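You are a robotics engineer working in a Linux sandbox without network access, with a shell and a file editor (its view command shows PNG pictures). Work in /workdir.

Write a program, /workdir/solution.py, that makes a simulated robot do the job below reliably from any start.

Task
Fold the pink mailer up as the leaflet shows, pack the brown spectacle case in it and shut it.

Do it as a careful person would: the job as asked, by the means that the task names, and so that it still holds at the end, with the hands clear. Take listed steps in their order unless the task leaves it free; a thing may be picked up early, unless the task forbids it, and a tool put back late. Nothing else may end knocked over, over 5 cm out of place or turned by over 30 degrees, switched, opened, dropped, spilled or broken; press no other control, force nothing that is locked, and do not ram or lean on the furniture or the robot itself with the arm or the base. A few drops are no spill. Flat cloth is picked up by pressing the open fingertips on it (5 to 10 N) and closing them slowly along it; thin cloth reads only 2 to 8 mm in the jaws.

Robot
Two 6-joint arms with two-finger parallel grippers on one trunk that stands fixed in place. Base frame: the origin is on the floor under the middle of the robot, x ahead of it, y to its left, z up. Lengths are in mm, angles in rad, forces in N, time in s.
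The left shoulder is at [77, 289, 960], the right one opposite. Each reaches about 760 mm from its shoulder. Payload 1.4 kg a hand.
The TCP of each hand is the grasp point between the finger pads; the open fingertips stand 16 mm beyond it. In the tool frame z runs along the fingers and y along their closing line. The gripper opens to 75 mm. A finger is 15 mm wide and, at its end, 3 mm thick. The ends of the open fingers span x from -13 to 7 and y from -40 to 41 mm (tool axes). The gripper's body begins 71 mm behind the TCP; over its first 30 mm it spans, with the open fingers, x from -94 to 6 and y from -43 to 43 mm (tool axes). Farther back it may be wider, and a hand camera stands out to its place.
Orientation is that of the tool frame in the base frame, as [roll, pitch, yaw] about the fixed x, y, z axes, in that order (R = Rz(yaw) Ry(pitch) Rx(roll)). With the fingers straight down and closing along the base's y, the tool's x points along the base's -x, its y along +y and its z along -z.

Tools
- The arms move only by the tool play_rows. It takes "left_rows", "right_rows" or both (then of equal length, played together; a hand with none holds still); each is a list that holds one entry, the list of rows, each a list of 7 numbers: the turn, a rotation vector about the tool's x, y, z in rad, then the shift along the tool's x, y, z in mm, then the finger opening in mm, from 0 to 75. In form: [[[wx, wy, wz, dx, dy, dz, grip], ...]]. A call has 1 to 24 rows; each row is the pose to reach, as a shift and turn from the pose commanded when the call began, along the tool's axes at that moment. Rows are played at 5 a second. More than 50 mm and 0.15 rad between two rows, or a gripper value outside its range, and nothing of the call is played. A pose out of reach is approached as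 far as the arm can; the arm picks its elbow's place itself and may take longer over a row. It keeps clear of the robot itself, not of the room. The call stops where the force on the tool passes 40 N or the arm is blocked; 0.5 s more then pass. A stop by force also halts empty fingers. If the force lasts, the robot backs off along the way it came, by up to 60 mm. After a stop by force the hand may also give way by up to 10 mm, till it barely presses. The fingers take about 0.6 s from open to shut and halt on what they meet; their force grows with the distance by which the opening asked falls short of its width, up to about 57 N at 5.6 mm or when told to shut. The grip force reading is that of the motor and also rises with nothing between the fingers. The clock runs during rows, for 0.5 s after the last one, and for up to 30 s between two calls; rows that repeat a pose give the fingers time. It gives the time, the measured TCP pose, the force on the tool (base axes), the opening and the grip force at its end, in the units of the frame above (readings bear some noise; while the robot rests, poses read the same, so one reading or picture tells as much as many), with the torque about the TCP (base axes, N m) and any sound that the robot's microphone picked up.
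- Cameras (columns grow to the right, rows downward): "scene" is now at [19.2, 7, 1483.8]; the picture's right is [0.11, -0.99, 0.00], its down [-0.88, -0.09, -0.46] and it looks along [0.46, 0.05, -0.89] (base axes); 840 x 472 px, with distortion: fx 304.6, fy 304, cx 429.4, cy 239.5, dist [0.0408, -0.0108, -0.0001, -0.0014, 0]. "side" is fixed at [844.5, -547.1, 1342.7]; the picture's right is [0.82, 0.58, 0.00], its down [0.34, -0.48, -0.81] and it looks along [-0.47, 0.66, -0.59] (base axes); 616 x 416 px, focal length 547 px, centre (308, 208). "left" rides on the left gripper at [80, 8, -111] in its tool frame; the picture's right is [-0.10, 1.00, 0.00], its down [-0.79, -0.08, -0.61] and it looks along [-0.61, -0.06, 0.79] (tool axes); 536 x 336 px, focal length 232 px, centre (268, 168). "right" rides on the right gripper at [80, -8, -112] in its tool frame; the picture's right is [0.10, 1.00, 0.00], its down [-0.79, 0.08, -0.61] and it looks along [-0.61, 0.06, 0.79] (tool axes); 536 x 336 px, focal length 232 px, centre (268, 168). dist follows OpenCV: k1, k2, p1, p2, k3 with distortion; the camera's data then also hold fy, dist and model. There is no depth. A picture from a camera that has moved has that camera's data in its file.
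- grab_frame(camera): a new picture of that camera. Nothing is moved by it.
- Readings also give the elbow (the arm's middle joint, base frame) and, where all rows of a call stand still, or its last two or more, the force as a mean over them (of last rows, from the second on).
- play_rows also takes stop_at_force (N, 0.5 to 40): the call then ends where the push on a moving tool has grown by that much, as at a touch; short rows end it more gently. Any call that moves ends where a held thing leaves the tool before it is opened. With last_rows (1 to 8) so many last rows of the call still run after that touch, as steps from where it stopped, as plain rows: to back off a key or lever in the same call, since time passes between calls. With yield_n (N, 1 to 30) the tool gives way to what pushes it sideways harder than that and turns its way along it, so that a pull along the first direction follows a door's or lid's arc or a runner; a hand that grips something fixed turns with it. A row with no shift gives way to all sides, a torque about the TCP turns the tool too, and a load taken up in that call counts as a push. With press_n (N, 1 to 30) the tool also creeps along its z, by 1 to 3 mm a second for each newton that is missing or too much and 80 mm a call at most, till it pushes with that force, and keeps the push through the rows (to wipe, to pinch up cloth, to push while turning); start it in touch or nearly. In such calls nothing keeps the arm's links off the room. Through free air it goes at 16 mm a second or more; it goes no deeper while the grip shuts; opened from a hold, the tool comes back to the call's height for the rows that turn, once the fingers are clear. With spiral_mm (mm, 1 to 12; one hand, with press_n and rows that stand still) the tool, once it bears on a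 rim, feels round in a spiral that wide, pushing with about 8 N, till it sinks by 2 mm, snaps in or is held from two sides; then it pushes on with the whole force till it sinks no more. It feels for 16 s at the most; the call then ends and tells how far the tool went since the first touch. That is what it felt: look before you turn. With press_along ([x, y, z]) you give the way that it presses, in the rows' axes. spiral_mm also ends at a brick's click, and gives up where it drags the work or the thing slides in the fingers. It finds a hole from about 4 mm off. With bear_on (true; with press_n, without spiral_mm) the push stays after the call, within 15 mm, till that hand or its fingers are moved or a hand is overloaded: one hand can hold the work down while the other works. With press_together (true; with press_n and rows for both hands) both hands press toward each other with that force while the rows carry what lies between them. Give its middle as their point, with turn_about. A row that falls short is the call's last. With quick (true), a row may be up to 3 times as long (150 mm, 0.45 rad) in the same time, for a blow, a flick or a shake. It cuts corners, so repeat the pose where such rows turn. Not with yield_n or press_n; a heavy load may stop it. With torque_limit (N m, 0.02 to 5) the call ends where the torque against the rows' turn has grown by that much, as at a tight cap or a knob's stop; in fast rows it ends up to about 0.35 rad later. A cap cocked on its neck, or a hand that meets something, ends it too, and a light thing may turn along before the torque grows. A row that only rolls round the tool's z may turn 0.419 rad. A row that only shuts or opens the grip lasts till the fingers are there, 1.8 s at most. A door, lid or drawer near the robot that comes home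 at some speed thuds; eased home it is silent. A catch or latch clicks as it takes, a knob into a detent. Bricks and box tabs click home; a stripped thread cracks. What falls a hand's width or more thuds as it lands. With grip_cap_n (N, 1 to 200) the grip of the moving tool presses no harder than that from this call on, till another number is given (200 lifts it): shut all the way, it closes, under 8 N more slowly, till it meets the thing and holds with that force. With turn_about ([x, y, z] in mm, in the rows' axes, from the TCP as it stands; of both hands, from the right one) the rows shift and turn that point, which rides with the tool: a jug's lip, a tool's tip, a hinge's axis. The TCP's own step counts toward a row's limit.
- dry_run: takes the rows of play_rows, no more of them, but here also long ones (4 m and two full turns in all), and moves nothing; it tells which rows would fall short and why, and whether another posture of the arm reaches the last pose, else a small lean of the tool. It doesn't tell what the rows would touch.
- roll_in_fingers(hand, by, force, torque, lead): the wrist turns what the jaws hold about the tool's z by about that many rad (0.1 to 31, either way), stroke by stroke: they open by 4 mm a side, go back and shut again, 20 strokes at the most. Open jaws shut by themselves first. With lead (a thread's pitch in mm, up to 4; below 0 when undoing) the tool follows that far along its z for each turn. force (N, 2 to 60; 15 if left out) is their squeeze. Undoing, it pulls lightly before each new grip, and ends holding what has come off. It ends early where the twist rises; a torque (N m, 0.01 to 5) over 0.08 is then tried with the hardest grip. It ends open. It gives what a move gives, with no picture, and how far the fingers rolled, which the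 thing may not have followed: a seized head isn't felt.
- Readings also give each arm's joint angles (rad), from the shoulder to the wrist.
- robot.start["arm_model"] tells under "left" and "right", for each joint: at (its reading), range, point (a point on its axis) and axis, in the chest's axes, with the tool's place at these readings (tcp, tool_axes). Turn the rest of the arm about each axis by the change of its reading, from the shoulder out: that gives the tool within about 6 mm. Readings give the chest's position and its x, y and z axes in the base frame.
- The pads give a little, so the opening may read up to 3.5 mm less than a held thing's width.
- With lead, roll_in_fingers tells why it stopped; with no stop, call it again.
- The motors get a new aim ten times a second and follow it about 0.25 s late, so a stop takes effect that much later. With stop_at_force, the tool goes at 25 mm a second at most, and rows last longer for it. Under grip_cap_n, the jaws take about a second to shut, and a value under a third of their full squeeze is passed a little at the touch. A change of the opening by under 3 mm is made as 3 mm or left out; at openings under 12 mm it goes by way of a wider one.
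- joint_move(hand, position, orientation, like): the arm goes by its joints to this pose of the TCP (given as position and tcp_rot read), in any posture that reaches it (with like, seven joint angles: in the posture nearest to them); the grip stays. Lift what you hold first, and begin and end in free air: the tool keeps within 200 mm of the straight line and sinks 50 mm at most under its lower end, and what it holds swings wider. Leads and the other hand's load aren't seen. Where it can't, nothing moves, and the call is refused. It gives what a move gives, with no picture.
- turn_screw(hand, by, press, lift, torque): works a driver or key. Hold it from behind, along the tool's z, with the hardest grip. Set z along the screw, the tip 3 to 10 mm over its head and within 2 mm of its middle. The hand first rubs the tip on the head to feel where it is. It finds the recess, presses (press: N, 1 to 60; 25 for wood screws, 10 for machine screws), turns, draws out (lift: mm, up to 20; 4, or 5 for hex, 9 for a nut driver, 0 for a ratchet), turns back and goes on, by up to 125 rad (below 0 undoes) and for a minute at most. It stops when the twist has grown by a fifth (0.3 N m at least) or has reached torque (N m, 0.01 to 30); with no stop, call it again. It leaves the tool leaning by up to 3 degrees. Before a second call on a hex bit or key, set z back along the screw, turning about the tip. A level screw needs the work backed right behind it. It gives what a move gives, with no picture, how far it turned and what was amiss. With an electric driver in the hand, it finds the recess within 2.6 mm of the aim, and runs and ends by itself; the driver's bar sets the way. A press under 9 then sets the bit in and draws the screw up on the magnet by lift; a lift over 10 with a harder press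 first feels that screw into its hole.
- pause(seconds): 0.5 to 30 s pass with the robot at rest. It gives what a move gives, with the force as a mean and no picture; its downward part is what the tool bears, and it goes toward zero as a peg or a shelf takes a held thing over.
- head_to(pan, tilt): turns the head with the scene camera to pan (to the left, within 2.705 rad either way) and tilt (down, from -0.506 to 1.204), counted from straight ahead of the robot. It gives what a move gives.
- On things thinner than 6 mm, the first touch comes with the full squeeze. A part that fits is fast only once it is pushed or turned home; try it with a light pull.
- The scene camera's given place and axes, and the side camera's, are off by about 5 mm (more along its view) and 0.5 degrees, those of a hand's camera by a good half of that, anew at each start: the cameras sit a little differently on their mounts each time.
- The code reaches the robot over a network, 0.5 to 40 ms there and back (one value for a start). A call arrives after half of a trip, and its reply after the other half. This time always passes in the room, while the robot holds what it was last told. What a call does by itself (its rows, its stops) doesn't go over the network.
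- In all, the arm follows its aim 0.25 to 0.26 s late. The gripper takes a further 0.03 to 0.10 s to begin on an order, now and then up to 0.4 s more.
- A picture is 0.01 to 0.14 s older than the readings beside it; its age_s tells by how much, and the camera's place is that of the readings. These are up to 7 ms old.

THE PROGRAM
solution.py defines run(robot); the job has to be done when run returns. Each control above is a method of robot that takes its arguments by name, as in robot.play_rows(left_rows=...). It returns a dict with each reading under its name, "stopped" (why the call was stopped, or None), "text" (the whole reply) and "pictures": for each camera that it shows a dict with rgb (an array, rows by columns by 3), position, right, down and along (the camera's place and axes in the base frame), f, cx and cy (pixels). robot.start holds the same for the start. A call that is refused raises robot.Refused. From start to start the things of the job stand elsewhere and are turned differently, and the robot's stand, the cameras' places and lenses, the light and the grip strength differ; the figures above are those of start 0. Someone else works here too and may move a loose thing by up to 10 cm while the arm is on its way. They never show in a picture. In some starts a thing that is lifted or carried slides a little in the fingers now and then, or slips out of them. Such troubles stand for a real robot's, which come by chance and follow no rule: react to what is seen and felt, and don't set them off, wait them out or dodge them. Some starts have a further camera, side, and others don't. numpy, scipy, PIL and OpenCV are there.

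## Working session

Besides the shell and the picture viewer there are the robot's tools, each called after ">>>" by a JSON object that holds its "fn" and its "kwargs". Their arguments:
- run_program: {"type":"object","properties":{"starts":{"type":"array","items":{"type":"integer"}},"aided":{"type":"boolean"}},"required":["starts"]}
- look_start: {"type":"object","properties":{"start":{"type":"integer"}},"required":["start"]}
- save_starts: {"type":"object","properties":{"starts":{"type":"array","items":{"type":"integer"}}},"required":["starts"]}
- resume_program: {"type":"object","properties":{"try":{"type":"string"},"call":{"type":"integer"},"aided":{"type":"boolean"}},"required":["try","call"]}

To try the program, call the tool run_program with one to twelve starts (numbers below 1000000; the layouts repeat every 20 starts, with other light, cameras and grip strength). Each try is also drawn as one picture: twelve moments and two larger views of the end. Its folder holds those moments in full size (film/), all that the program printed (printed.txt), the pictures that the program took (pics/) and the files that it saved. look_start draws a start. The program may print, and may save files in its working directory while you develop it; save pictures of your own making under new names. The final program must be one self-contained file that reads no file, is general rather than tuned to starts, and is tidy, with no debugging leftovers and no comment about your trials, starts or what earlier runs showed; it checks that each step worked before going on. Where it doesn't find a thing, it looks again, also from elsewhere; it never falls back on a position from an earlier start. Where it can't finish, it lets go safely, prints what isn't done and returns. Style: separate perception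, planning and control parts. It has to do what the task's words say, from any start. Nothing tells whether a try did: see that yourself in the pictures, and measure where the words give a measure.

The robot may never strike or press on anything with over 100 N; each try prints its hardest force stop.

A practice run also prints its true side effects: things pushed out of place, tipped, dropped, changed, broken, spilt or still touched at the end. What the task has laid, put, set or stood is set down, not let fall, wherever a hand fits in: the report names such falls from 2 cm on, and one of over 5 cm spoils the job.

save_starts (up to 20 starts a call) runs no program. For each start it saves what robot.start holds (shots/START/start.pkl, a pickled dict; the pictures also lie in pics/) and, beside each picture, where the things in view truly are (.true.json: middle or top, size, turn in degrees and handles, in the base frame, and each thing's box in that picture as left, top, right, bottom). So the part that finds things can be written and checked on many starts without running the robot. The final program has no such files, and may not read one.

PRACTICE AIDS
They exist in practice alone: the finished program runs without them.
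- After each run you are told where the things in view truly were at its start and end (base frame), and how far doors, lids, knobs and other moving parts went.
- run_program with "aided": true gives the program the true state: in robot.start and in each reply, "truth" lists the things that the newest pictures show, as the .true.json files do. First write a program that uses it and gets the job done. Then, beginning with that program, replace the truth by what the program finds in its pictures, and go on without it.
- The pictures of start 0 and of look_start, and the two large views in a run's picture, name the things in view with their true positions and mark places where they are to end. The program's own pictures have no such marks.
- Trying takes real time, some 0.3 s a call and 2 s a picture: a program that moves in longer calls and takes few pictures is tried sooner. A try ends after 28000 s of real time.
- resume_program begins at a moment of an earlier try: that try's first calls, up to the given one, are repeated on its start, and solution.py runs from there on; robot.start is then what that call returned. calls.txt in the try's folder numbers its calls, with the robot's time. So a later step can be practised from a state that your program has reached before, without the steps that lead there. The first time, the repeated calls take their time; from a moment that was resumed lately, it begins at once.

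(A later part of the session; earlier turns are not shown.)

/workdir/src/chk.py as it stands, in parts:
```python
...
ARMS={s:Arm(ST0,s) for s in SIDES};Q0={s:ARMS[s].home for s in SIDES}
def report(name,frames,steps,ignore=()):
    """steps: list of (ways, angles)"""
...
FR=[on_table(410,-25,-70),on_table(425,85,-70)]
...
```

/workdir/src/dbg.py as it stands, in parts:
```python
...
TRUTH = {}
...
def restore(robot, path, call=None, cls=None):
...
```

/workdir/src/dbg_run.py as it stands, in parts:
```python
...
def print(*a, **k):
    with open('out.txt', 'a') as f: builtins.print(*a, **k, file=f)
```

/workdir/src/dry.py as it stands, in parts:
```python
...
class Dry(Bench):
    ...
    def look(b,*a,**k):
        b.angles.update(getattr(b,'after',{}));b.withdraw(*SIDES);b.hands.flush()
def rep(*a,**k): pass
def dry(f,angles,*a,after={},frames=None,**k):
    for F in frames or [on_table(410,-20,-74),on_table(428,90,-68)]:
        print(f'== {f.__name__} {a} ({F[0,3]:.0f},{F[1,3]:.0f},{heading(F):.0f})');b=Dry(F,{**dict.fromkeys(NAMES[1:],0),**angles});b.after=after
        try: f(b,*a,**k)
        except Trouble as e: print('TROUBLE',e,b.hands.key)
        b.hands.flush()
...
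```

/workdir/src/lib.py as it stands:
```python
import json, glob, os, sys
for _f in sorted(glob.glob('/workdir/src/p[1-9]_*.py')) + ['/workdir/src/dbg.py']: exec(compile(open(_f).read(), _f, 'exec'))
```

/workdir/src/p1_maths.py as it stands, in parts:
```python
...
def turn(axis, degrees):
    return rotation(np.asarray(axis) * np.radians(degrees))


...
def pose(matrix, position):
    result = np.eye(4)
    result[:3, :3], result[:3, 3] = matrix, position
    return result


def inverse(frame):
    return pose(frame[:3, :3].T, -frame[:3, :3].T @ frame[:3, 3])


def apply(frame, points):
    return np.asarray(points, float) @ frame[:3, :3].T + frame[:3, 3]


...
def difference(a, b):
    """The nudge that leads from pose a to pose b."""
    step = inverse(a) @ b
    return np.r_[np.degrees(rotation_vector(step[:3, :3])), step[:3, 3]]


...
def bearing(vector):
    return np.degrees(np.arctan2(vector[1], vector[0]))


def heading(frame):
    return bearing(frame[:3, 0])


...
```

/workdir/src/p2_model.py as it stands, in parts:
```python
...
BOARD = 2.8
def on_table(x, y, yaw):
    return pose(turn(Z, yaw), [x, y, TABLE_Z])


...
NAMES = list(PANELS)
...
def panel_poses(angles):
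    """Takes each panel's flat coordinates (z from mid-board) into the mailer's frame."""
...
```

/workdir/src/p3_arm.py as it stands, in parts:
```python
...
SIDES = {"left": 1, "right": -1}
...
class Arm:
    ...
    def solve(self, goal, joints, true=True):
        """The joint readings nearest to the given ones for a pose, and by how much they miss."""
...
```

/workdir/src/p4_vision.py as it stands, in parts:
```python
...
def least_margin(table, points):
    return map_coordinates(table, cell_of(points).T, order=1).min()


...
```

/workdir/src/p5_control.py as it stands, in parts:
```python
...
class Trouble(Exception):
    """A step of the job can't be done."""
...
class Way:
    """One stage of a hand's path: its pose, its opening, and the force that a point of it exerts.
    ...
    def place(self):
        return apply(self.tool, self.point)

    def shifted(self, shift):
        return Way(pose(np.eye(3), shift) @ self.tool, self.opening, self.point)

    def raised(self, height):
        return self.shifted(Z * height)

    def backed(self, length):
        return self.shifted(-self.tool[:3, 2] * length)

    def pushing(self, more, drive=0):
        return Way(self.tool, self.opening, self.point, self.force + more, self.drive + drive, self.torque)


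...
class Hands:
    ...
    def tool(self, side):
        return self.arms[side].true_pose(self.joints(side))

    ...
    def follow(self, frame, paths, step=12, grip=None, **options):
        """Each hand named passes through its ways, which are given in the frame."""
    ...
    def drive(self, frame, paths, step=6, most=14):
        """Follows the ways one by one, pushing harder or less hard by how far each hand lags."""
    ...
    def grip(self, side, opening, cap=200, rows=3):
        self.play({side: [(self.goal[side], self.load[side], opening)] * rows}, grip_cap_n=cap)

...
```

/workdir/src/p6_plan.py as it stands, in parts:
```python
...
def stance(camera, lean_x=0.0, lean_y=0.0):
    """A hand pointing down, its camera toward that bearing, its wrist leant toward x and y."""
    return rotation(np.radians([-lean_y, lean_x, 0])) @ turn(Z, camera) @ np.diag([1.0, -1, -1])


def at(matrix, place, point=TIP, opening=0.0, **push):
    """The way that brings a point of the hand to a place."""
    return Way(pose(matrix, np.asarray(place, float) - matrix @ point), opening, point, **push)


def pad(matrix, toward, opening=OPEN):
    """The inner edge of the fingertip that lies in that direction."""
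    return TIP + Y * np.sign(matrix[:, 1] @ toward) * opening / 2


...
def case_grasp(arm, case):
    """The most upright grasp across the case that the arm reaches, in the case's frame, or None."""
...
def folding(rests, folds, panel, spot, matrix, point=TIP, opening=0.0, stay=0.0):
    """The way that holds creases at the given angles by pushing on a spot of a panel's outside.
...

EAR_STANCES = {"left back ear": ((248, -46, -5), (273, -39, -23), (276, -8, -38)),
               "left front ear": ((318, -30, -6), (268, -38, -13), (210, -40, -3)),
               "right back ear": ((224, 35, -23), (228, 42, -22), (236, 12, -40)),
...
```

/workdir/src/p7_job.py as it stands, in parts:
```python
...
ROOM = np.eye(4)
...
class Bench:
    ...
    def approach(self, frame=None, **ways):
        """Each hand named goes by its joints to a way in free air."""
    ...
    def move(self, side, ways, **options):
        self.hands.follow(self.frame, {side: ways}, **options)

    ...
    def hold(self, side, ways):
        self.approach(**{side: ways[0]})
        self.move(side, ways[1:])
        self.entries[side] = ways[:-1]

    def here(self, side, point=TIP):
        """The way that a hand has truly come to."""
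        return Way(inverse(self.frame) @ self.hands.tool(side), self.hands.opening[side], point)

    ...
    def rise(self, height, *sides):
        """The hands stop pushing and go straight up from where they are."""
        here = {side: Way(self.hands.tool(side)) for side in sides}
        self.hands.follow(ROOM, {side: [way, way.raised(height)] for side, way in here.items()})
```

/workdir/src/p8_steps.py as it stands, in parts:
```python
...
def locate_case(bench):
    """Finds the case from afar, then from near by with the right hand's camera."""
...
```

View /tmp/a.png

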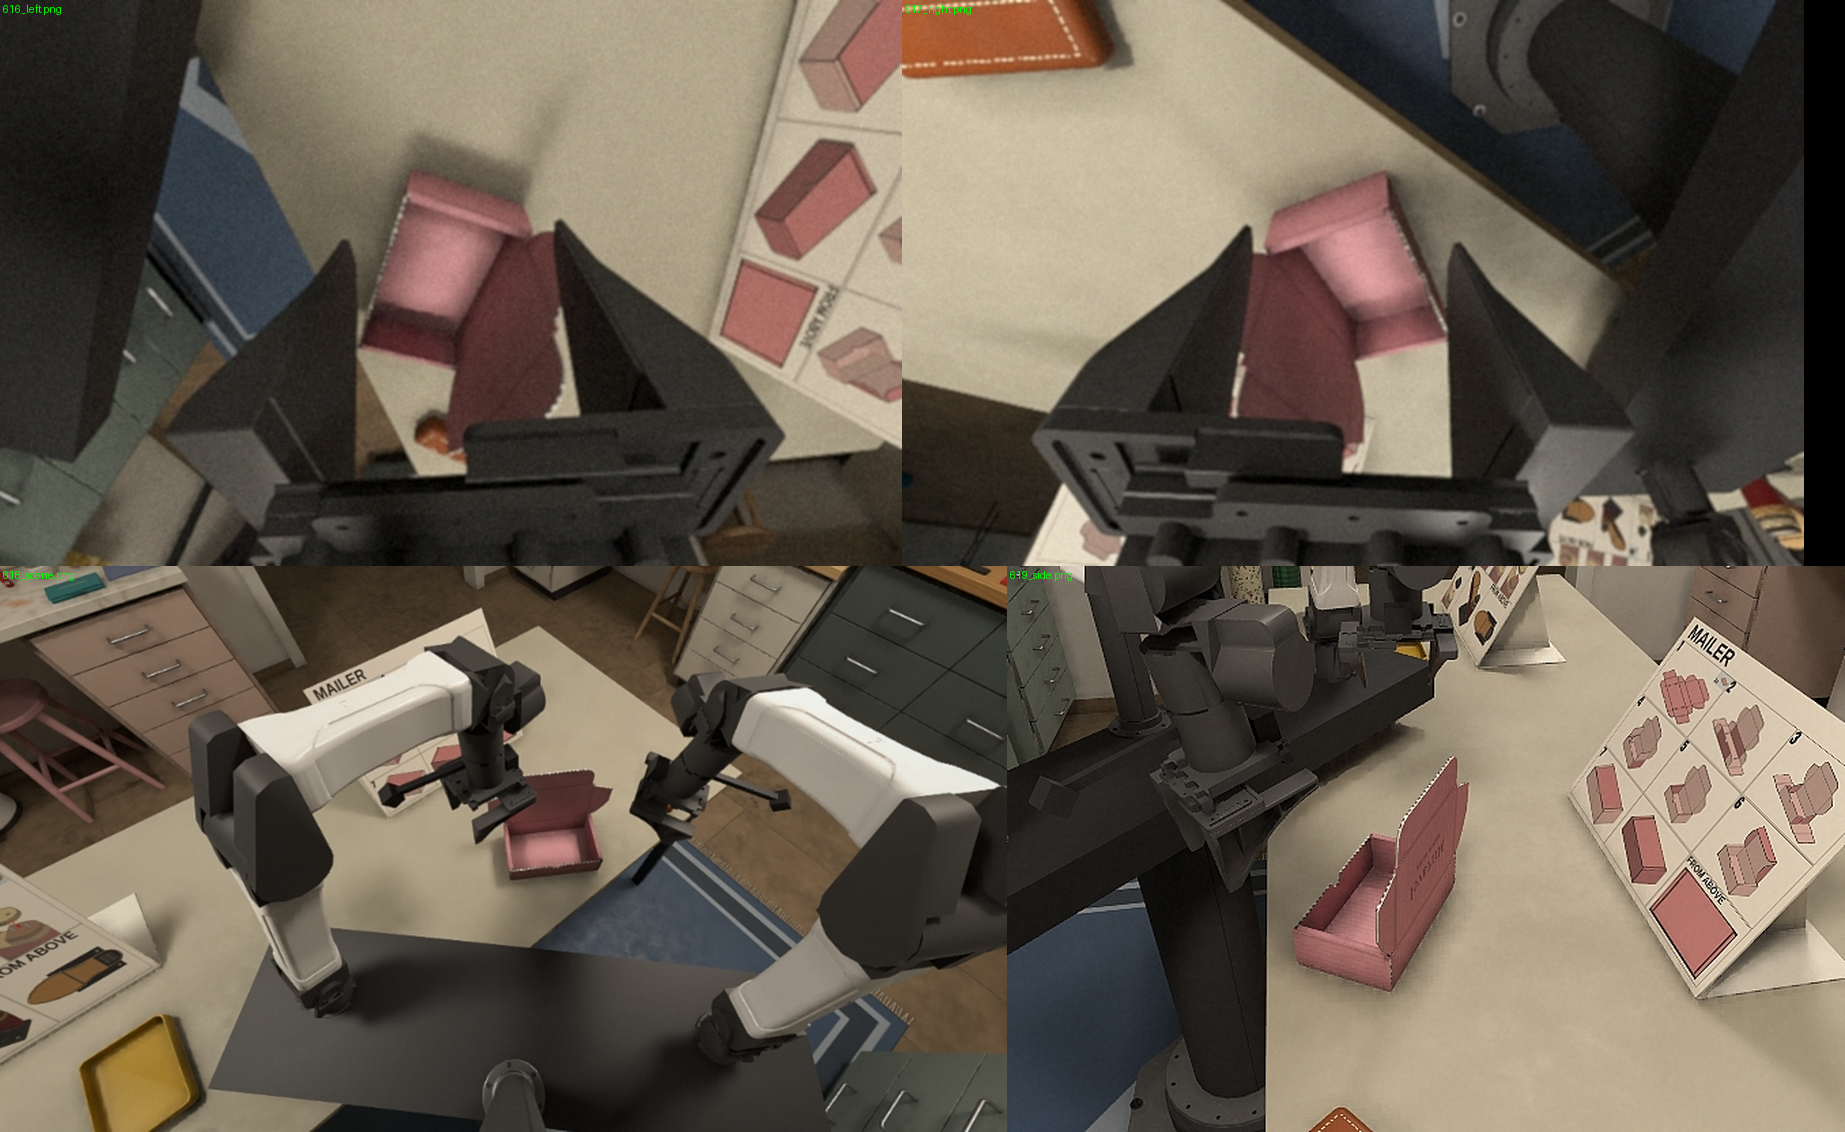

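```bash
cd /workdir/src; cat >> p6_plan.py <<'E'


def flanking(side, lean):
    """A hand that comes in from its own side of the mailer, its jaws astride the lid."""
    s = -SIDES[side]
    return stance(90 - 90 * s, lean * s)


def lid_grip_ways(rests, side):
    """Open jaws slide over a flat wing and on to the lid, below the reach of the tuck flap."""
    lid = panel_poses(rests)[NAMES.index("lid")]
    way = at(flanking(side, 65), apply(lid, [75 * -SIDES[side], 135, 0]), opening=44)
    return [way.backed(110).raised(30), way.backed(75), way]


def doubling(rests, flap, spot, matrix, angles):
    """The front finger takes a flap of the upright lid round, while the rear one goes behind the lid."""
    ways = []
    for angle in angles:
        way = folding(rests, {flap: angle}, flap, spot, matrix)
        lid = inverse(panel_poses(rests)[NAMES.index("lid")])
        opening = max(apply(lid, way.place())[2] + np.interp(angle, [120, 165], [16, 2]), 14)
        point = pad(matrix, -Y, opening + np.interp(angle, [50, 110], [6, 0]))
        ways.append(folding(rests, {flap: angle}, flap, spot, matrix, point, opening))
    return ways


def flap_ways(rests, side, flap, angles):
    s = -SIDES[side]
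    if flap == "tuck":
        return doubling(rests, flap, (25 * s, 249), flanking(side, 45), angles)
    return doubling(rests, flap, (117 * s, 163), flanking(side, 70), angles)


def lid_way(rests, lid, tuck, along=0.0, lean=35):
    """Jaws astride the lid's front crease: the rear fingertip on the lid, the front one on the tuck flap."""
    poses = panel_poses({**rests, "lid": lid, "tuck": tuck})
    rear, front = (apply(poses[NAMES.index(panel)], [along, y, -BOARD / 2])
                   for panel, y in (("lid", 187), ("tuck", 242)))
    slope = np.degrees(np.arctan2(*(rear - front)[[2, 1]]))
    matrix, opening = turn(X, slope) @ flanking("left", lean), np.linalg.norm(rear - front)
    return at(matrix, rear, pad(matrix, Y, opening), opening)
E
cat >> p8_steps.py <<'E'


def pack_case(bench):
    arm = bench.arms["right"]
    case = locate_case(bench)
    grasp = case_grasp(arm, case)
    print('case', case[:2, 3].round(), round(heading(case)), TRUTH.get('C'), grasp and difference(np.eye(4), grasp.tool).round())
    if grasp is None:
        raise Trouble("the case is out of reach")
    bench.approach(case, right=grasp.raised(70))
    bench.hands.follow(case, {"right": [grasp.raised(10), grasp]})
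    bench.hands.grip("right", 0, 30, 3)
    rep(bench, 'right', 'grip')
    held = Way(inverse(case) @ bench.hands.tool("right"), 0)
    bench.hands.follow(case, {"right": [held.raised(75)]})
    seats = [bench.frame @ pose(turn(Z, yaw), [0, 0, BOARD]) for yaw in (0, 180)]
    seat = max(seats, key=lambda seat: (inverse(bench.frame) @ seat @ held.tool)[0, 0])
    before = bench.frame @ pose(np.eye(3), [0, -25, 75]) @ inverse(bench.frame) @ seat
    beside = bench.frame @ pose(np.eye(3), [170, -25, 75]) @ inverse(bench.frame) @ seat
    bench.hands.follow(ROOM, {"right": [Way(frame @ held.tool, 0) for frame in (beside, before)]}, step=20)
    rep(bench, 'right', 'over')
    bench.hands.follow(seat, {"right": [held.raised(62), held.raised(8), held.pushing(-Z * 3)]})
    rep(bench, 'right', 'down')
    held.opening = 64
    bench.hands.grip("right", 64, rows=2)
    bench.hands.follow(seat, {"right": [held, held.raised(60)]})
    bench.move("right", [bench.here("right").shifted([30, -30, 60])])
    bench.look()
    print(TRUTH['C'], apply(inverse(TRUTH['F']), TRUTH['C']['centre']))


def double_flap(bench, rests, side, flap):
    """Folds a flap of the lid flat and squeezes it, while the other hand has hold of the lid."""
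    ways = flap_ways(rests, side, flap, [rests.get(flap, 0) - 22, *np.linspace(rests.get(flap, 0), 140, 10), 152, 164])
    bench.hold(side, [ways[0].backed(70).raised(20), ways[0].backed(30), ways[0].backed(0)])
    bench.drive(6, **{side: ways[1:]})
    rep(bench, side, 'round', ways[-1].point)
    bench.move(side, [ways[-1].backed(0)])
    bench.hands.grip(side, 0, 40, 3)
    rep(bench, side, 'flat', ways[-1].point)


def release_flap(bench, rests, side, flap):
    ways = flap_ways({**rests, flap: 90}, side, flap, [150, 130, 112, 95, 85])
    bench.move(side, [*ways, ways[-1].backed(70)], grip_cap_n=200)
    rep(bench, side, 'free')


def fold_lid_flaps(bench):
    rests = dict(bench.angles)
    bench.hold("left", lid_grip_ways(rests, "left"))
    bench.hands.grip("left", 0, 45, 3)
    rep(bench, 'left', 'hold')
    double_flap(bench, rests, "right", "tuck")
    release_flap(bench, rests, "right", "tuck")
    state(bench, 'tuck'); print('calls', TRUTH['calls'])
    double_flap(bench, rests, "right", "right wing")
    bench.hands.grip("left", 44, rows=2)
    bench.move("left", lid_grip_ways(rests, "left")[::-1])
    double_flap(bench, rests, "left", "left wing")
    release_flap(bench, rests, "left", "left wing")
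    release_flap(bench, rests, "right", "right wing")
    bench.look()
E
cat > /tmp/g1.py <<'E'
exec(open('/workdir/src/dry.py').read())
A=dict(front=89,back=89)
for s in SIDES: A.update({f'{s} {k}':90 for k in ('front ear','back ear','outer','top','inner')})
def state(*a):pass
TRUTH['calls']=0
dry(fold_lid_flaps,A)
for F in FR:
  for lean in (20,35,50):
    A2={**A,'left wing':92,'right wing':92}
    report(f'lid {lean}',[F],[({'left':lid_way(A,l,t,0,lean)},{**A2,'lid':l,'tuck':t}) for l,t in ((0,95),(20,95),(40,100),(60,112),(75,115))])
E
python3 /tmp/g1.py
```

```text
== fold_lid_flaps () (410,-20,-74)
  fold_lid_flaps:289 n37 rlim=4@1 llim=10@12 l:LW=-5@37
TROUBLE the right hand can't reach its place ('fold_lid_flaps', 290)
  fold_lid_flaps:290 n3 l:lid=-2@1 l:tuck=7@1 l:LW=-5@1
== fold_lid_flaps () (428,90,-68)
  fold_lid_flaps:289 n37 rlim=10@13 llim=11@14 l:LW=-5@37
TROUBLE the right hand can't reach its place ('fold_lid_flaps', 290)
  fold_lid_flaps:290 n3 l:lid=-2@1 l:tuck=7@1 l:LW=-5@1
== lid 20
  (410,-25,-70) llim=-341@2 lbeam=-0@4 ltab=-96@3 l:lid=-28@2 l:tuck=-27@3 l:back=-20@2 l:left outer=6@2 l:left top=2@2 l:left inner=2@2 l:left wing=-25@2 l:front=-27@3 l:right outer=-16@3 l:right inner=-12@3 l:right front ear=-14@3 l:right wing=-2@4 l:right top=-7@4
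== lid 35
  (410,-25,-70) llim=-64@0 l:lid=0@0 l:tuck=1@3 l:front=5@4
== lid 50
  (410,-25,-70) llim=20@0 l:lid=-1@1 l:tuck=1@3 l:front=3@4
== lid 20
  (425,85,-70) llim=-179@0 l:lid=0@1 l:tuck=1@3 l:front=6@4
== lid 35
  (425,85,-70) llim=-354@4 ltab=-96@4 l:lid=-32@3 l:tuck=-28@3 l:back=-27@3 l:left outer=1@1 l:left top=1@1 l:left inner=2@1 l:left back ear=2@1 l:left wing=-25@3 l:front=-7@4 l:right outer=-27@4 l:right top=-26@4 l:right inner=-34@4 l:right front ear=-21@4 l:right back ear=-30@4 l:right wing=-37@4
== lid 50
  (425,85,-70) llim=3@0 l:lid=-1@1 l:tuck=1@3 l:front=3@4
```

```bash
cd /workdir/src; cat > /tmp/g1.py <<'E'
exec(open('/workdir/src/dry.py').read())
A=dict(front=89,back=89)
for s in SIDES: A.update({f'{s} {k}':90 for k in ('front ear','back ear','outer','top','inner')})
def state(*a):pass
TRUTH['calls']=0
FS=[on_table(380,0,-85),on_table(410,80,-88)]
dry(fold_lid_flaps,A,frames=FS)
for F in FS:
  for lean in (35,50):
    A2={**A,'left wing':92,'right wing':92}
    report(f'lid {lean}',[F],[({'left':lid_way(A,l,t,0,lean)},{**A2,'lid':l,'tuck':t}) for l,t in ((0,95),(20,95),(40,100),(60,112),(75,115))])
a=ARMS['left'];print(a.points.round(),a.limits.round(2),a.tool[:3,3])
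E
python3 /tmp/g1.py
```

```text
== fold_lid_flaps () (380,0,-85)
  fold_lid_flaps:289 n36 rlim=7@1 llim=10@14 l:LW=-5@36
  fold_lid_flaps:290 n3 l:lid=-2@1 l:tuck=7@1 l:LW=-5@1
  double_flap:273 n25 rlim=7@17 r:tuck=1@25
  double_flap:274 n20 r:lid=2@20 r:tuck=-15@20
  double_flap:276 n4 r:lid=2@1 r:tuck=-15@1
  double_flap:277 n3 r:lid=-5@1 r:tuck=-15@1
calls 0
  release_flap:283 n14 r:lid=-2@1 r:tuck=-14@1
  double_flap:273 n15 rlim=1@7 r:RW=2@15
  double_flap:274 n19 r:lid=2@19 r:tuck=2@19 r:RW=-7@19
  double_flap:276 n2 r:lid=2@1 r:tuck=2@1 r:RW=-7@1
  double_flap:277 n3 r:lid=-5@1 r:tuck=-5@1 r:RW=-7@1
  fold_lid_flaps:296 n2 l:LW=-5@1
  fold_lid_flaps:297 n13 l:LW=-5@1
  double_flap:273 n11 l:LW=2@11
  double_flap:274 n19 l:lid=2@19 l:tuck=2@19 l:LW=-7@19
  double_flap:276 n2 l:lid=2@1 l:tuck=2@1 l:LW=-7@1
  double_flap:277 n3 l:lid=-5@1 l:tuck=-5@1 l:LW=-7@1
  release_flap:283 n24 l:lid=-0@1 l:tuck=-1@1 l:LW=-5@1 rlim=8@24 r:lid=-0@13 r:tuck=-1@13 r:RW=-5@13
  fold_lid_flaps:301 n11 llim=7@11 rlim=7@11
== fold_lid_flaps () (410,80,-88)
TROUBLE the left hand can't reach its place ('fold_lid_flaps', 289)
  fold_lid_flaps:289 n14 rlim=10@14
== lid 35
  (380,0,-85) llim=-140@0 l:lid=0@0 l:tuck=-1@3 l:front=6@4
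== lid 50
  (380,0,-85) llim=-74@0 l:lid=-1@1 l:tuck=-1@3 l:front=4@4
== lid 35
  (410,80,-88) llim=-177@0 l:lid=0@0 l:tuck=-1@3 l:front=6@4
== lid 50
  (410,80,-88) llim=-351@4 ltab=-88@4 l:lid=-14@3 l:tuck=-4@3 l:back=-23@3 l:left outer=-8@1 l:left top=-2@3 l:left inner=-6@2 l:left back ear=-8@1 l:left wing=-14@3 l:front=4@4
[[  60.  300.  919.]
 [  77.  289.  960.]
 [ 151.  241. 1209.]
 [ 362.  103. 1194.]
 [ 395.   82. 1120.]
 [ 362.  103. 1084.]] [[-2.53 -1.49  0.08 -1.49  0.08 -2.01]
 [ 2.97  2.01  3.    1.49  3.06  2.01]] [319.  103.9 953. ]
```

```bash
cd /workdir/src; cat > /tmp/g2.py <<'E'
exec(open('/workdir/src/chk.py').read())
def mg(side,T):
    arm=ARMS[side];best=-99
    for q0 in (arm.home,np.array([bearing(T[:3,3]-arm.points[1])/57.3,.5,1.5,.8,1.57,0])):
        q,miss=arm.solve(T,q0)
        m=np.r_[q-arm.limits[0],arm.limits[1]-q];m[2]=q[2]-.3
        v=np.degrees(m.min()) if miss<1 else -min(miss,99)
        if v>best:best,k=v,m.argmin()%6
    return f'{best:4.0f}/{k if best>-99 else "-"}'
for (x,y) in ((400,-20),(420,85)):
  for yaw in (-70,-78,-86):
    F=on_table(x,y,yaw);print(x,y,yaw)
    for side in SIDES:
        s=-SIDES[side]
        for name,p in (('hold',(75,56,80)),('wing0',(117,80,108)),('wing0b',(150,80,125)),('wing1',(64,56,108)),('tuck0',(25,80,195)),('tuck1',(25,56,132))):
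            print('   ',side[0],f'{name:7s}',*[f'{l}:'+mg(side,F@at(flanking(side,l),[p[0]*s,p[1],p[2]]).tool) for l in (30,45,55,65,75)])
E
python3 /tmp/g2.py
```

```text
400 -20 -70
    l hold    30:  61/3 45:  53/2 55:  44/2 65:  37/2 75:  27/3
    l wing0   30:  54/3 45:  50/4 55:  41/4 65:  32/4 75:  24/4
    l wing0b  30:  50/3 45:  48/4 55:  38/4 65:  28/4 75:  20/4
    l wing1   30:  55/3 45:  55/4 55:  47/4 65:  39/4 75:  33/4
    l tuck0   30:  32/3 45:  55/3 55:  48/4 65:  41/4 75:  36/4
    l tuck1   30:  48/3 45:  57/4 55:  50/4 65:  43/4 75:  38/4
    r hold    30:  23/3 45:  20/3 55:  14/5 65:   5/5 75: -43/5
    r wing0   30:   6/3 45:  -2/3 55: -60/3 65: -99/- 75: -74/2
    r wing0b  30: -17/3 45: -56/2 55: -52/2 65: -61/2 75: -98/2
    r wing1   30:  18/3 45:  17/3 55:  13/3 65:   5/3 75: -41/5
    r tuck0   30: -24/2 45: -60/2 55: -32/3 65: -41/3 75: -90/2
    r tuck1   30:  16/3 45:  18/3 55:  18/3 65:  15/3 75:   3/3
400 -20 -78
    l hold    30:  55/3 45:  49/4 55:  40/4 65:  31/4 75:  23/4
    l wing0   30:  47/3 45:  46/4 55:  36/4 65:  26/4 75:  17/4
    l wing0b  30:  43/3 45:  44/4 55:  34/4 65:  24/4 75:  14/4
    l wing1   30:  49/3 45:  50/4 55:  41/4 65:  32/4 75:  25/4
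    l tuck0   30:  26/3 45:  47/3 55:  43/4 65:  35/4 75:  28/4
    l tuck1   30:  43/3 45:  52/4 55:  44/4 65:  36/4 75:  29/4
    r hold    30:  32/3 45:  31/5 55:  26/5 65:  20/5 75:   8/5
    r wing0   30:  18/3 45:  18/3 55:  14/3 65:   7/3 75: -35/5
    r wing0b  30:  12/3 45:   9/3 55:   3/3 65: -41/3 75: -99/-
    r wing1   30:  27/3 45:  31/3 55:  29/5 65:  20/4 75:  10/4
    r tuck0   30:  -4/3 45:  11/3 55:  17/3 65:  20/4 75:  10/4
    r tuck1   30:  24/3 45:  31/3 55:  31/4 65:  20/4 75:  10/4
400 -20 -86
    l hold    30:  48/3 45:  45/4 55:  35/4 65:  26/4 75:  17/4
    l wing0   30:  39/3 45:  43/4 55:  33/4 65:  22/4 75:  12/4
    l wing0b  30:  34/3 45:  42/4 55:  31/4 65:  21/4 75:  11/4
    l wing1   30:  43/3 45:  46/4 55:  36/4 65:  27/4 75:  18/4
    l tuck0   30:  18/3 45:  38/3 55:  38/4 65:  29/4 75:  21/4
    l tuck1   30:  37/3 45:  48/4 55:  39/4 65:  30/4 75:  22/4
    r hold    30:  40/3 45:  41/5 55:  31/4 65:  21/4 75:  10/4
    r wing0   30:  28/3 45:  32/3 55:  29/5 65:  20/4 75:  10/4
    r wing0b  30:  23/3 45:  24/3 55:  21/5 65:  13/5 75:  -7/5
    r wing1   30:  35/3 45:  42/4 55:  31/4 65:  21/4 75:  11/4
    r tuck0   30:  11/3 45:  25/3 55:  32/4 65:  22/4 75:  12/4
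    r tuck1   30:  31/3 45:  43/3 55:  33/4 65:  23/4 75:  13/4
420 85 -70
    l hold    30:  56/3 45:  46/4 55:  36/4 65:  26/4 75:  16/4
    l wing0   30:  46/3 45:  43/4 55:  32/4 65:  22/4 75:  12/4
    l wing0b  30:  40/3 45:  42/4 55:  31/4 65:  21/4 75:  10/4
    l wing1   30:  50/3 45:  46/4 55:  36/4 65:  27/4 75:  17/4
    l tuck0   30:  29/3 45:  46/3 55:  38/4 65:  29/4 75:  21/4
    l tuck1   30:  45/3 45:  48/4 55:  39/4 65:  30/4 75:  22/4
    r hold    30:  -5/2 45:  15/2 55:  19/3 65:  20/3 75:  10/4
    r wing0   30: -23/2 45: -17/3 55: -19/2 65: -22/2 75: -34/2
    r wing0b  30: -29/2 45: -32/3 55: -34/2 65: -45/2 75: -71/2
    r wing1   30: -12/2 45:   2/2 55:  15/3 65:  19/3 75:  10/4
    r tuck0   30: -48/2 45: -38/3 55: -32/2 65: -21/2 75:  -9/4
    r tuck1   30: -22/2 45:  -8/2 55:  11/2 65:  21/4 75:  11/4
420 85 -78
    l hold    30:  49/3 45:  43/4 55:  32/4 65:  22/4 75:  12/4
    l wing0   30:  38/3 45:  40/5 55:  31/4 65:  20/4 75:  10/4
    l wing0b  30:  33/3 45:  33/5 55:  28/5 65:  20/4 75:   9/5
    l wing1   30:  44/3 45:  43/4 55:  33/4 65:  23/4 75:  13/4
    l tuck0   30:  22/3 45:  37/3 55:  35/4 65:  25/4 75:  15/4
    l tuck1   30:  39/3 45:  45/4 55:  35/4 65:  25/4 75:  16/4
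    r hold    30:  23/3 45:  35/3 55:  32/4 65:  22/4 75:  12/4
    r wing0   30:  -2/2 45:  18/3 55:  24/3 65:  20/4 75:  10/4
    r wing0b  30:  -3/2 45:  10/3 55:  13/3 65:  14/3 75:   9/3
    r wing1   30:  15/3 45:  31/3 55:  32/4 65:  22/4 75:  12/4
    r tuck0   30: -37/2 45: -23/2 55:  -4/2 65:  24/4 75:  15/4
    r tuck1   30: -13/2 45:  27/3 55:  34/4 65:  24/4 75:  15/4
420 85 -86
    l hold    30:  41/3 45:  39/5 55:  31/4 65:  20/4 75:  10/4
    l wing0   30:  30/3 45:  30/5 55:  25/5 65:  18/5 75:   4/5
    l wing0b  30:  24/3 45:  24/3 55:  17/5 65:   8/5 75: -24/5
    l wing1   30:  37/3 45:  41/5 55:  31/4 65:  20/4 75:  10/4
    l tuck0   30:  15/3 45:  26/3 55:  32/4 65:  22/4 75:  12/4
    l tuck1   30:  33/3 45:  42/4 55:  32/4 65:  22/4 75:  12/4
    r hold    30:  34/3 45:  45/4 55:  35/4 65:  25/4 75:  16/4
    r wing0   30:  24/3 45:  37/3 55:  33/4 65:  23/4 75:  13/4
    r wing0b  30:  21/3 45:  32/3 55:  31/4 65:  21/4 75:  11/4
    r wing1   30:  28/3 45:  45/4 55:  35/4 65:  26/4 75:  17/4
    r tuck0   30: -27/2 45:   6/2 55:  34/2 65:  28/4 75:  20/4
    r tuck1   30:  15/2 45:  42/3 55:  37/4 65:  29/4 75:  21/4
```

```bash
cd /workdir/src; python3 - <<'E'
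s=open('p6_plan.py').read()
i=s.index('def flap_ways')
s=s[:i]+'''def flap_ways(rests, side, flap, angles):
    s = -SIDES[side]
    if flap == "tuck":
        return doubling(rests, flap, (20 * s, 249), flanking(side, 52), angles)
    return doubling(rests, flap, (117 * s, 163), flanking(side, 66), angles)


def lid_ways(rests, angles):
    """With the lid's front crease between the jaws, a fingertip on the tuck flap takes the lid down."""
    def way(angle):
        matrix = turn(X, np.clip(angle - 48, -5, 30)) @ flanking("left", 48)
        folds = {"lid": angle, "tuck": np.interp(angle, [0, 45, 65], [rests["tuck"] + 8, 108, 120])}
        return folding(rests, folds, "tuck", (0, 241), matrix, pad(matrix, -Y, 32), 32)

    return [way(angle) for angle in angles]


def packing_frame(table):
    """Where on the table the tray is packed and shut: near by, its lid pointing away."""
    footing = [(70, -35, 0), (-70, -35, 0)]
    for step in range(0, 150, 5):
        x, y = 390 + step / 3, step
        frame = on_table(x, y, bearing([x, y]) * 0.5 - 87)
        if least_margin(table, apply(frame, footing)) > 20:
            return frame
    raise Trouble("there is no room on the table to pack the mailer")
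'''
open('p6_plan.py','w').write(s)
s=open('p8_steps.py').read()
i=s.index('def fold_lid_flaps')
s=s[:i]+'''def fold_lid_flaps(bench):
    rests = dict(bench.angles)
    bench.hold("right", lid_grip_ways(rests, "right"))
    bench.hands.grip("right", 0, 45, 3)
    rep(bench, 'right', 'hold')
    double_flap(bench, rests, "left", "tuck")
    release_flap(bench, rests, "left", "tuck")
    state(bench, 'tuck'); print('calls', TRUTH['calls'])
    double_flap(bench, rests, "left", "left wing")
    bench.hands.grip("right", 44, rows=2)
    bench.move("right", lid_grip_ways(rests, "right")[:0:-1])
    double_flap(bench, rests, "right", "right wing")
    release_flap(bench, rests, "right", "right wing")
    release_flap(bench, rests, "left", "left wing")
    bench.look()


def shift_tray(bench, goal):
    """Takes the tray by its front wall and slides it to a frame."""
    grasp = at(flanking("left", 25), [-35, -56.5, 30], opening=36)
    bench.hold("left", [grasp.raised(90), grasp.raised(30), grasp])
    bench.hands.grip("left", 0, 15, 3)
    held = Way(bench.here("left").tool, 0)
    bench.frame = goal
    bench.move("left", [held], step=6)
    bench.hands.grip("left", 36, rows=2)
    bench.move("left", [grasp.raised(90)])
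    bench.look()


def shut_lid(bench):
    rests = bench.angles
    ways = lid_ways(rests, [*np.linspace(rests["lid"], 60, 7), 66, 72, 77])
    bench.hold("left", [ways[0].shifted([-30, -10, 60]), ways[0].raised(20), ways[0].raised(8)])
    for way in ways:
        bench.drive(3, left=[way])
        rep(bench, 'left', 'lid', way.point)
    state(bench, 'lid'); print('calls', TRUTH['calls'])
    level = flanking("left", 40)
    for y, z, opening, press in ((-22, 72, 40, 1), (-28, 62, 20, 2), (-36, 54, 0, 5), (-36, 54, 0, 12), (-36, 54, 0, 20)):
        way = at(level, [0, y, z], pad(level, Y, opening), opening, force=-Z * press)
        bench.move("left", [way])
        rep(bench, 'left', 'press', way.point)
    bench.rise(50, "left")
    bench.look()
'''
open('p8_steps.py','w').write(s)
E
cat > /tmp/g1.py <<'E'
exec(open('/workdir/src/dry.py').read())
A=dict(front=89,back=89)
for s in SIDES: A.update({f'{s} {k}':90 for k in ('front ear','back ear','outer','top','inner')})
def state(*a):pass
TRUTH['calls']=0
FS=[on_table(390,0,-87),on_table(420,90,-81)]
dry(shift_tray,A,FS[0],frames=[on_table(423,-21,-70)])
dry(shift_tray,A,FS[1],frames=[on_table(430,95,-68)])
dry(fold_lid_flaps,A,frames=FS)
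dry(shut_lid,{**A,'left wing':92,'right wing':92,'tuck':95},frames=FS)
E
python3 /tmp/g1.py | sed -E 's/ [lr]:(lid|tuck|LW|RW)=-?[0-9]+@[0-9]+//g' | grep -vE 'n[0-9]+$'
```

```text
== shift_tray (array([[  0.05233596,   0.99862953,   0.        , 390.        ],
       [ -0.99862953,   0.05233596,   0.        ,   0.        ],
       [  0.        ,   0.        ,   1.        , 740.        ],
       [  0.        ,   0.        ,   0.        ,   1.        ]]),) (423,-21,-70)
  shift_tray:307 n29 rlim=1@1 llim=12@14
  shift_tray:308 n3 l:front=-2@1
  shift_tray:311 n8 l:front=-6@7
  shift_tray:314 n13 llim=6@13 rlim=6@13
== shift_tray (array([[  0.15643447,   0.98768834,   0.        , 420.        ],
       [ -0.98768834,   0.15643447,   0.        ,  90.        ],
       [  0.        ,   0.        ,   1.        , 740.        ],
       [  0.        ,   0.        ,   0.        ,   1.        ]]),) (430,95,-68)
  shift_tray:307 n28 rlim=10@13
  shift_tray:308 n3 l:front=-2@1
  shift_tray:311 n2 l:front=-6@1
  shift_tray:314 n13 llim=8@13 rlim=10@1
== fold_lid_flaps () (390,0,-87)
  fold_lid_flaps:289 n36 llim=7@1 rlim=7@14
  double_flap:273 n18 llim=11@1
calls 0
  double_flap:273 n14 rlim=11@6
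  fold_lid_flaps:301 n10 llim=6@10 rlim=6@10
== fold_lid_flaps () (420,90,-81)
  fold_lid_flaps:289 n30 llim=8@1
  double_flap:273 n19 llim=10@1
calls 0
  double_flap:273 n14 llim=4@6
  release_flap:283 n24 llim=11@24
  fold_lid_flaps:301 n10 llim=8@10
== shut_lid () (390,0,-87)
  shut_lid:320 n27 rlim=7@1 llim=11@14
calls 0
  shut_lid:322 n30 l:front=3@30
  shut_lid:328 n12 l:front=5@1
  shut_lid:331 n13 llim=6@13 rlim=6@13
== shut_lid () (420,90,-81)
  shut_lid:320 n26 rlim=10@13 llim=10@14
calls 0
  shut_lid:322 n30 l:front=3@30
  shut_lid:328 n12 l:front=5@1
  shut_lid:331 n13 llim=8@13 rlim=10@1
```

```bash
cd /workdir/src; python3 /tmp/g1.py | grep -E ":(289|273|320|301|331|297) "; cat > x_b.py <<'E'
def run(robot):
    b = bench = restore(robot, '/workdir/runs/067_start0/s17.pkl')
    TRUTH['verbose'] = 0
    try:
        goal = packing_frame(b.table); print(goal[:2, 3], heading(goal))
        shift_tray(b, goal)
        pack_case(b)
        TRUTH['verbose'] = 1
        fold_lid_flaps(b)
    except Trouble as e: print('TROUBLE', e)
E
./mk x_b.py
```

```text
  fold_lid_flaps:289 n36 llim=7@1 rlim=7@14 r:RW=-5@36
  double_flap:273 n18 llim=11@1 l:tuck=-1@18
  double_flap:273 n14 l:LW=1@14
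  fold_lid_flaps:297 n8 r:RW=-5@1
  double_flap:273 n14 rlim=11@6 r:RW=1@14
  fold_lid_flaps:301 n10 llim=6@10 rlim=6@10
  fold_lid_flaps:289 n30 llim=8@1 r:RW=-5@30
  double_flap:273 n19 llim=10@1 l:tuck=-1@19
  double_flap:273 n14 llim=4@6 l:LW=1@14
  fold_lid_flaps:297 n8 r:RW=-5@1
  double_flap:273 n15 r:RW=1@15
  fold_lid_flaps:301 n10 llim=8@10
  shut_lid:320 n27 rlim=7@1 llim=11@14 l:lid=6@25 l:tuck=2@27
  shut_lid:331 n13 llim=6@13 l:tuck=-10@1 l:LW=2@7 rlim=6@13
  shut_lid:320 n26 rlim=10@13 llim=10@14 l:lid=6@25 l:tuck=2@26
  shut_lid:331 n13 llim=8@13 l:tuck=-10@1 l:LW=1@7 rlim=10@1
```

>>> {"fn": "resume_program", "kwargs": {"try": "067_start0", "call": 556, "aided": true}}

```text
start 0: the program ran to its end; ended at 909 s after 36 calls; force stops 0; side effects: none; picture: runs/068_start0/film.png
truly, at the start (base frame, mm): pink mailer middle [401.0, 27.0, 741.0], turned -80.0 degrees; brown spectacle case middle [606.0, -123.0, 756.0], turned -175.0 degrees; pink mailer inside top [405.0, 28.0, 743.0], turned -80.0 degrees; pink mailer left front ear middle [301.0, 131.0, 741.0], turned to -0.0 degrees (shut 90.0, open 0.0); pink mailer left outer wall middle [380.0, 149.0, 741.0], turned to -0.0 degrees (shut 90.0, open 0.0); pink mailer front wall middle [321.0, 13.0, 741.0], turned to 0.0 degrees (shut 90.0, open 0.0); pink mailer left wall top middle [375.0, 178.0, 741.0], turned to 0.0 degrees (shut 90.0, open 0.0); pink mailer left inner wall middle [370.0, 206.0, 741.0], turned to 0.0 degrees (shut 90.0, open 0.0); pink mailer right front ear middle [342.0, -105.0, 741.0], turned to -0.0 degrees (shut 90.0, open 0.0); pink mailer left back ear middle [460.0, 159.0, 741.0], turned to 0.0 degrees (shut 90.0, open 0.0); pink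 mailer right wall top middle [428.0, -123.0, 741.0], turned to 0.0 degrees (shut 90.0, open 0.0); pink mailer right outer wall middle [423.0, -95.0, 741.0], turned to -0.0 degrees (shut 90.0, open 0.0); pink mailer back wall middle [482.0, 41.0, 741.0], turned to -0.0 degrees (shut 90.0, open 0.0); pink mailer right inner wall middle [433.0, -151.0, 741.0], turned to 0.0 degrees (shut 90.0, open 0.0); pink mailer left lid wing middle [544.0, 159.0, 741.0], turned to 0.0 degrees (shut 90.0, open 0.0); pink mailer right back ear middle [501.0, -77.0, 741.0], turned to 0.0 degrees (shut 90.0, open 0.0)
truly, at the end (base frame, mm): pink mailer middle [310.0, 129.0, 741.0], turned -133.0 degrees; brown spectacle case middle [372.0, -20.0, 756.0], turned -90.0 degrees; pink mailer inside top [313.0, 126.0, 743.0], turned -133.0 degrees; pink mailer right lid wing middle [277.0, 16.0, 849.0], turned to 1.4 degrees (shut 90.0, open 0.0); pink mailer right wall top middle [245.0, 59.0, 793.0], turned to 81.0 degrees (shut 90.0, open 0.0); pink mailer right outer wall middle [243.0, 57.0, 767.0], turned to 89.5 degrees (shut 90.0, open 0.0); pink mailer right inner wall middle [248.0, 62.0, 769.0], turned to 98.1 degrees (shut 90.0, open 0.0); pink mailer tuck flap middle [347.0, 95.0, 924.0], turned to -0.0 degrees (shut 90.0, open 0.0); pink mailer lid middle [349.0, 93.0, 847.0], turned to 1.5 degrees (shut 90.0, open 0.0); pink mailer back wall middle [351.0, 91.0, 767.0], turned to 90.8 degrees (shut 90.0, open 0.0); pink mailer front wall middle [268.0, 167.0, 767.0], turned to 89.9 degrees (shut 90.0, open 0.0); pink mailer left wall top middle [374.0, 199.0, 793.0], turned to 88.4 degrees (shut 90.0, open 0.0); pink mailer left front ear middle [351.0, 221.0, 766.0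], turned to 89.5 degrees (shut 90.0, open 0.0); pink mailer left lid wing middle [421.0, 170.0, 849.0], turned to -0.4 degrees (shut 90.0, open 0.0); pink mailer left outer wall middle [377.0, 201.0, 767.0], turned to 89.4 degrees (shut 90.0, open 0.0); pink mailer left inner wall middle [372.0, 196.0, 768.0], turned to 90.8 degrees (shut 90.0, open 0.0)
truly, parts that move: pink mailer left front ear turns from 90 (shut) to 0 (open) degrees: -0 at the start, -0 to 90 on the way, 89.5 at the end; pink mailer left outer wall turns from 90 (shut) to 0 (open) degrees: -0 at the start, -0 to 90.5 on the way, 89.4 at the end; pink mailer front wall turns from 90 (shut) to 0 (open) degrees: 0 at the start, 0 to 92.3 on the way, 89.9 at the end; pink mailer left wall top turns from 90 (shut) to 0 (open) degrees: 0 at the start, -0.5 to 98.5 on the way, 88.4 at the end; pink mailer left inner wall turns from 90 (shut) to 0 (open) degrees: 0 at the start, 0 to 108.5 on the way, 90.8 at the end; pink mailer right front ear turns from 90 (shut) to 0 (open) degrees: -0 at the start, -0 to 90.1 on the way, 89.5 at the end; pink mailer left back ear turns from 90 (shut) to 0 (open) degrees: 0 at the start, 0 to 90 on the way, 89.5 at the end; pink mailer right wall top turns from 90 (shut) to 0 (open) degrees: 0 at the start, 0 to 82.6 on the way, 81 at the end
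```

```bash
/workdir/last
```

```text
/workdir/runs/068_start0
[390.   0.] -87.0
LOOK18 call 568 t866 at 388,-1,-87 moved [ 0.  1. -2.] vs [ 0.  1. -0.] 0.67 LI=91 LT=88 LFE=90 LO=89 RI=98 RFE=90 LBE=90 RT=81 RO=90 front=90 RBE=90 back=89
case [ 633. -286.] -5 {'name': 'brown spectacle case', 'centre': [620.0, -301.0, 756.0], 'size': [150.0, 52.0, 32.0], 'yaw': 173.0, 'tilt': 0, 'foot_top_z': [740.0, 772.0]} [  0. 160.   0. -14.  -0.  21.]
grip    r t881 tip [296. 220.   3.] err [-0.  0. -2.] rot 1 f [-0.  3.  3.] w52/29N box [-0. -1.  0.] LI=91 LT=88 LFE=90 LO=89 RI=98 RFE=90 LBE=90 RT=81 RO=90 front=90 RBE=90 back=89
over    r t888 tip [ 13. -28.  76.] err [ 3. -3. -5.] rot 1 f [ 2. -2. -1.] w52/28N box [ -43. -144.  -62.] LI=91 LT=88 LFE=90 LO=89 RI=98 RFE=90 LBE=90 RT=81 RO=90 front=90 RBE=90 back=91 lid=2
down    r t891 tip [15. -5. -1.] err [ 5. -5. -7.] rot 1 f [-0. -1.  2.] w52/29N box [ -44. -144.  -62.] LI=91 LT=88 LFE=90 LO=89 RI=98 RFE=90 LBE=90 RT=81 RO=90 front=90 RBE=90 back=91
LOOK19 call 589 t899 at 318,139,-131 moved [ -44. -144.  -62.] vs [ 1. -0. -0.] 0.73 LI=91 LT=88 LFE=90 LO=89 RI=98 RFE=90 LBE=90 RT=81 RO=90 front=90 RBE=90 back=91
{'name': 'brown spectacle case', 'centre': [372.0, -20.0, 756.0], 'size': [150.0, 52.0, 32.0], 'yaw': -90.0, 'tilt': 0, 'foot_top_z': [740.0, 772.0]} [ 66.68780322 146.96168515  16.        ]
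  !! t909 ["right hand out of reach, approached as far as the arm can: row 1 (row 1: the arm would meet the robot's body; short by 13.0 mm and 0.017 rad)"]
TROUBLE a hand fell short of its place
```

View /workdir/runs/068_start0/film.png

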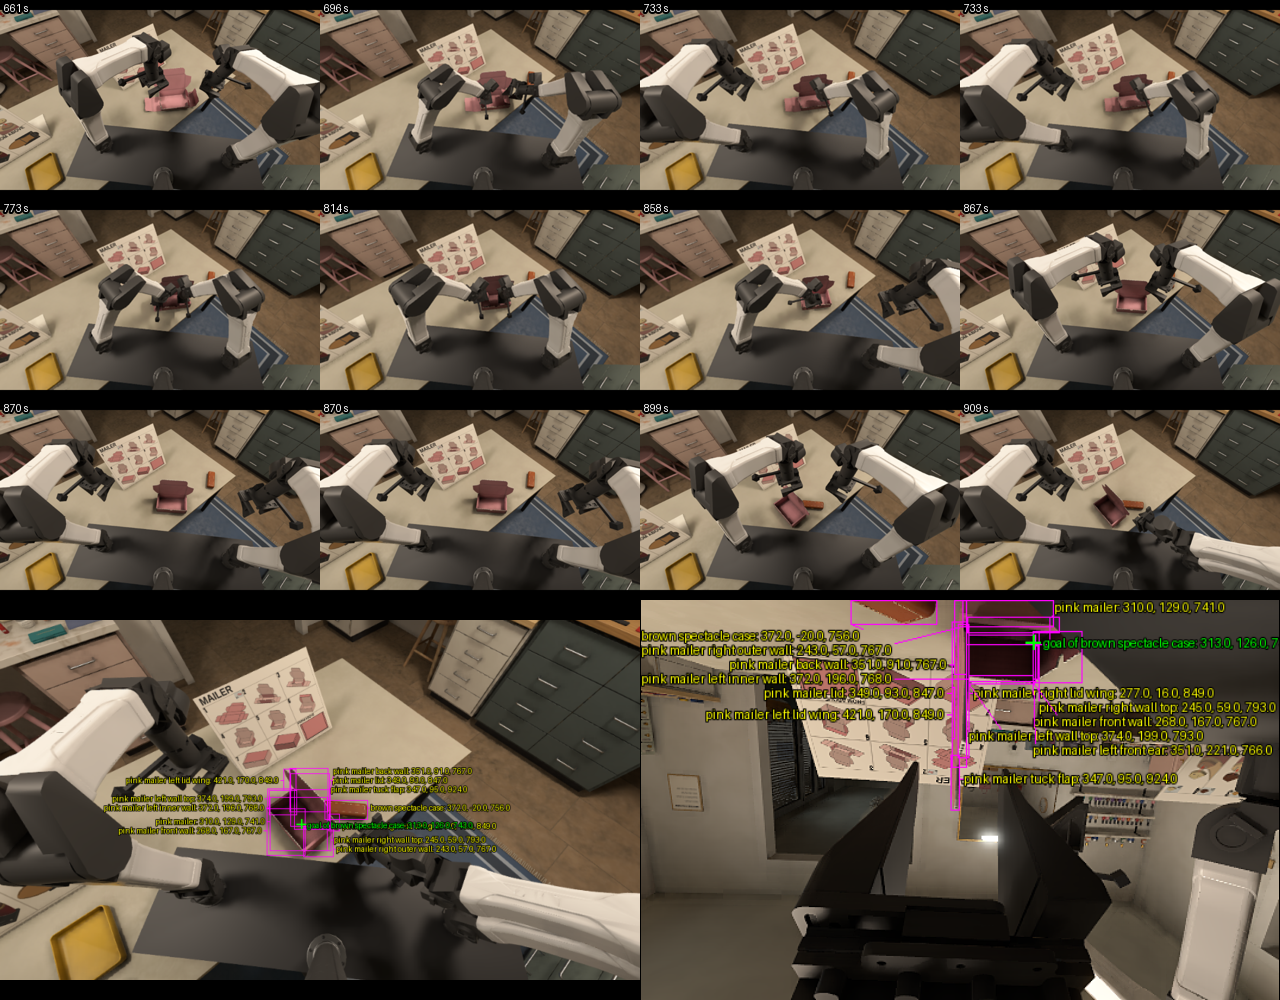

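```bash
cd /workdir/src; python3 - <<'E'
s=open('p8_steps.py').read()
i=s.index("    seats = [bench.frame @ pose(turn(Z, yaw)");j=s.index("    held.opening = 64")
s=s[:i]+'''    seated = Way(max((pose(turn(Z, yaw), Z * BOARD) @ held.tool for yaw in (0, 180)), key=lambda tool: tool[0, 0]), 0)
    for shift in ([240, 15, 75], [200, -15, 75], [0, -15, 75]):
        bench.move("right", [seated.shifted(shift)], step=20)
        rep(bench, 'right', 'over')
    bench.move("right", [seated.shifted([0, 0, 55]), seated.raised(8), seated.pushing(-Z * 3)])
    rep(bench, 'right', 'down')
    seated.opening = 64
    bench.hands.grip("right", 64, rows=2)
    bench.move("right", [seated, seated.raised(55), seated.shifted([30, -30, 110])])
    bench.look()
    print(TRUTH['C'], apply(inverse(TRUTH['F']), TRUTH['C']['centre']))


'''+s[s.index("def double_flap"):]
open('p8_steps.py','w').write(s)
E
cat > x_b.py <<'E'
def run(robot):
    b = bench = restore(robot, '/workdir/runs/067_start0/s17.pkl')
    TRUTH['verbose'] = 0
    try:
        goal = packing_frame(b.table); print(goal[:2, 3], heading(goal))
        pack_case(b)
        shift_tray(b, goal)
        TRUTH['verbose'] = 1
        fold_lid_flaps(b)
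    except Trouble as e: print('TROUBLE', e)
E
./mk x_b.py
```

```text
(no output)
```

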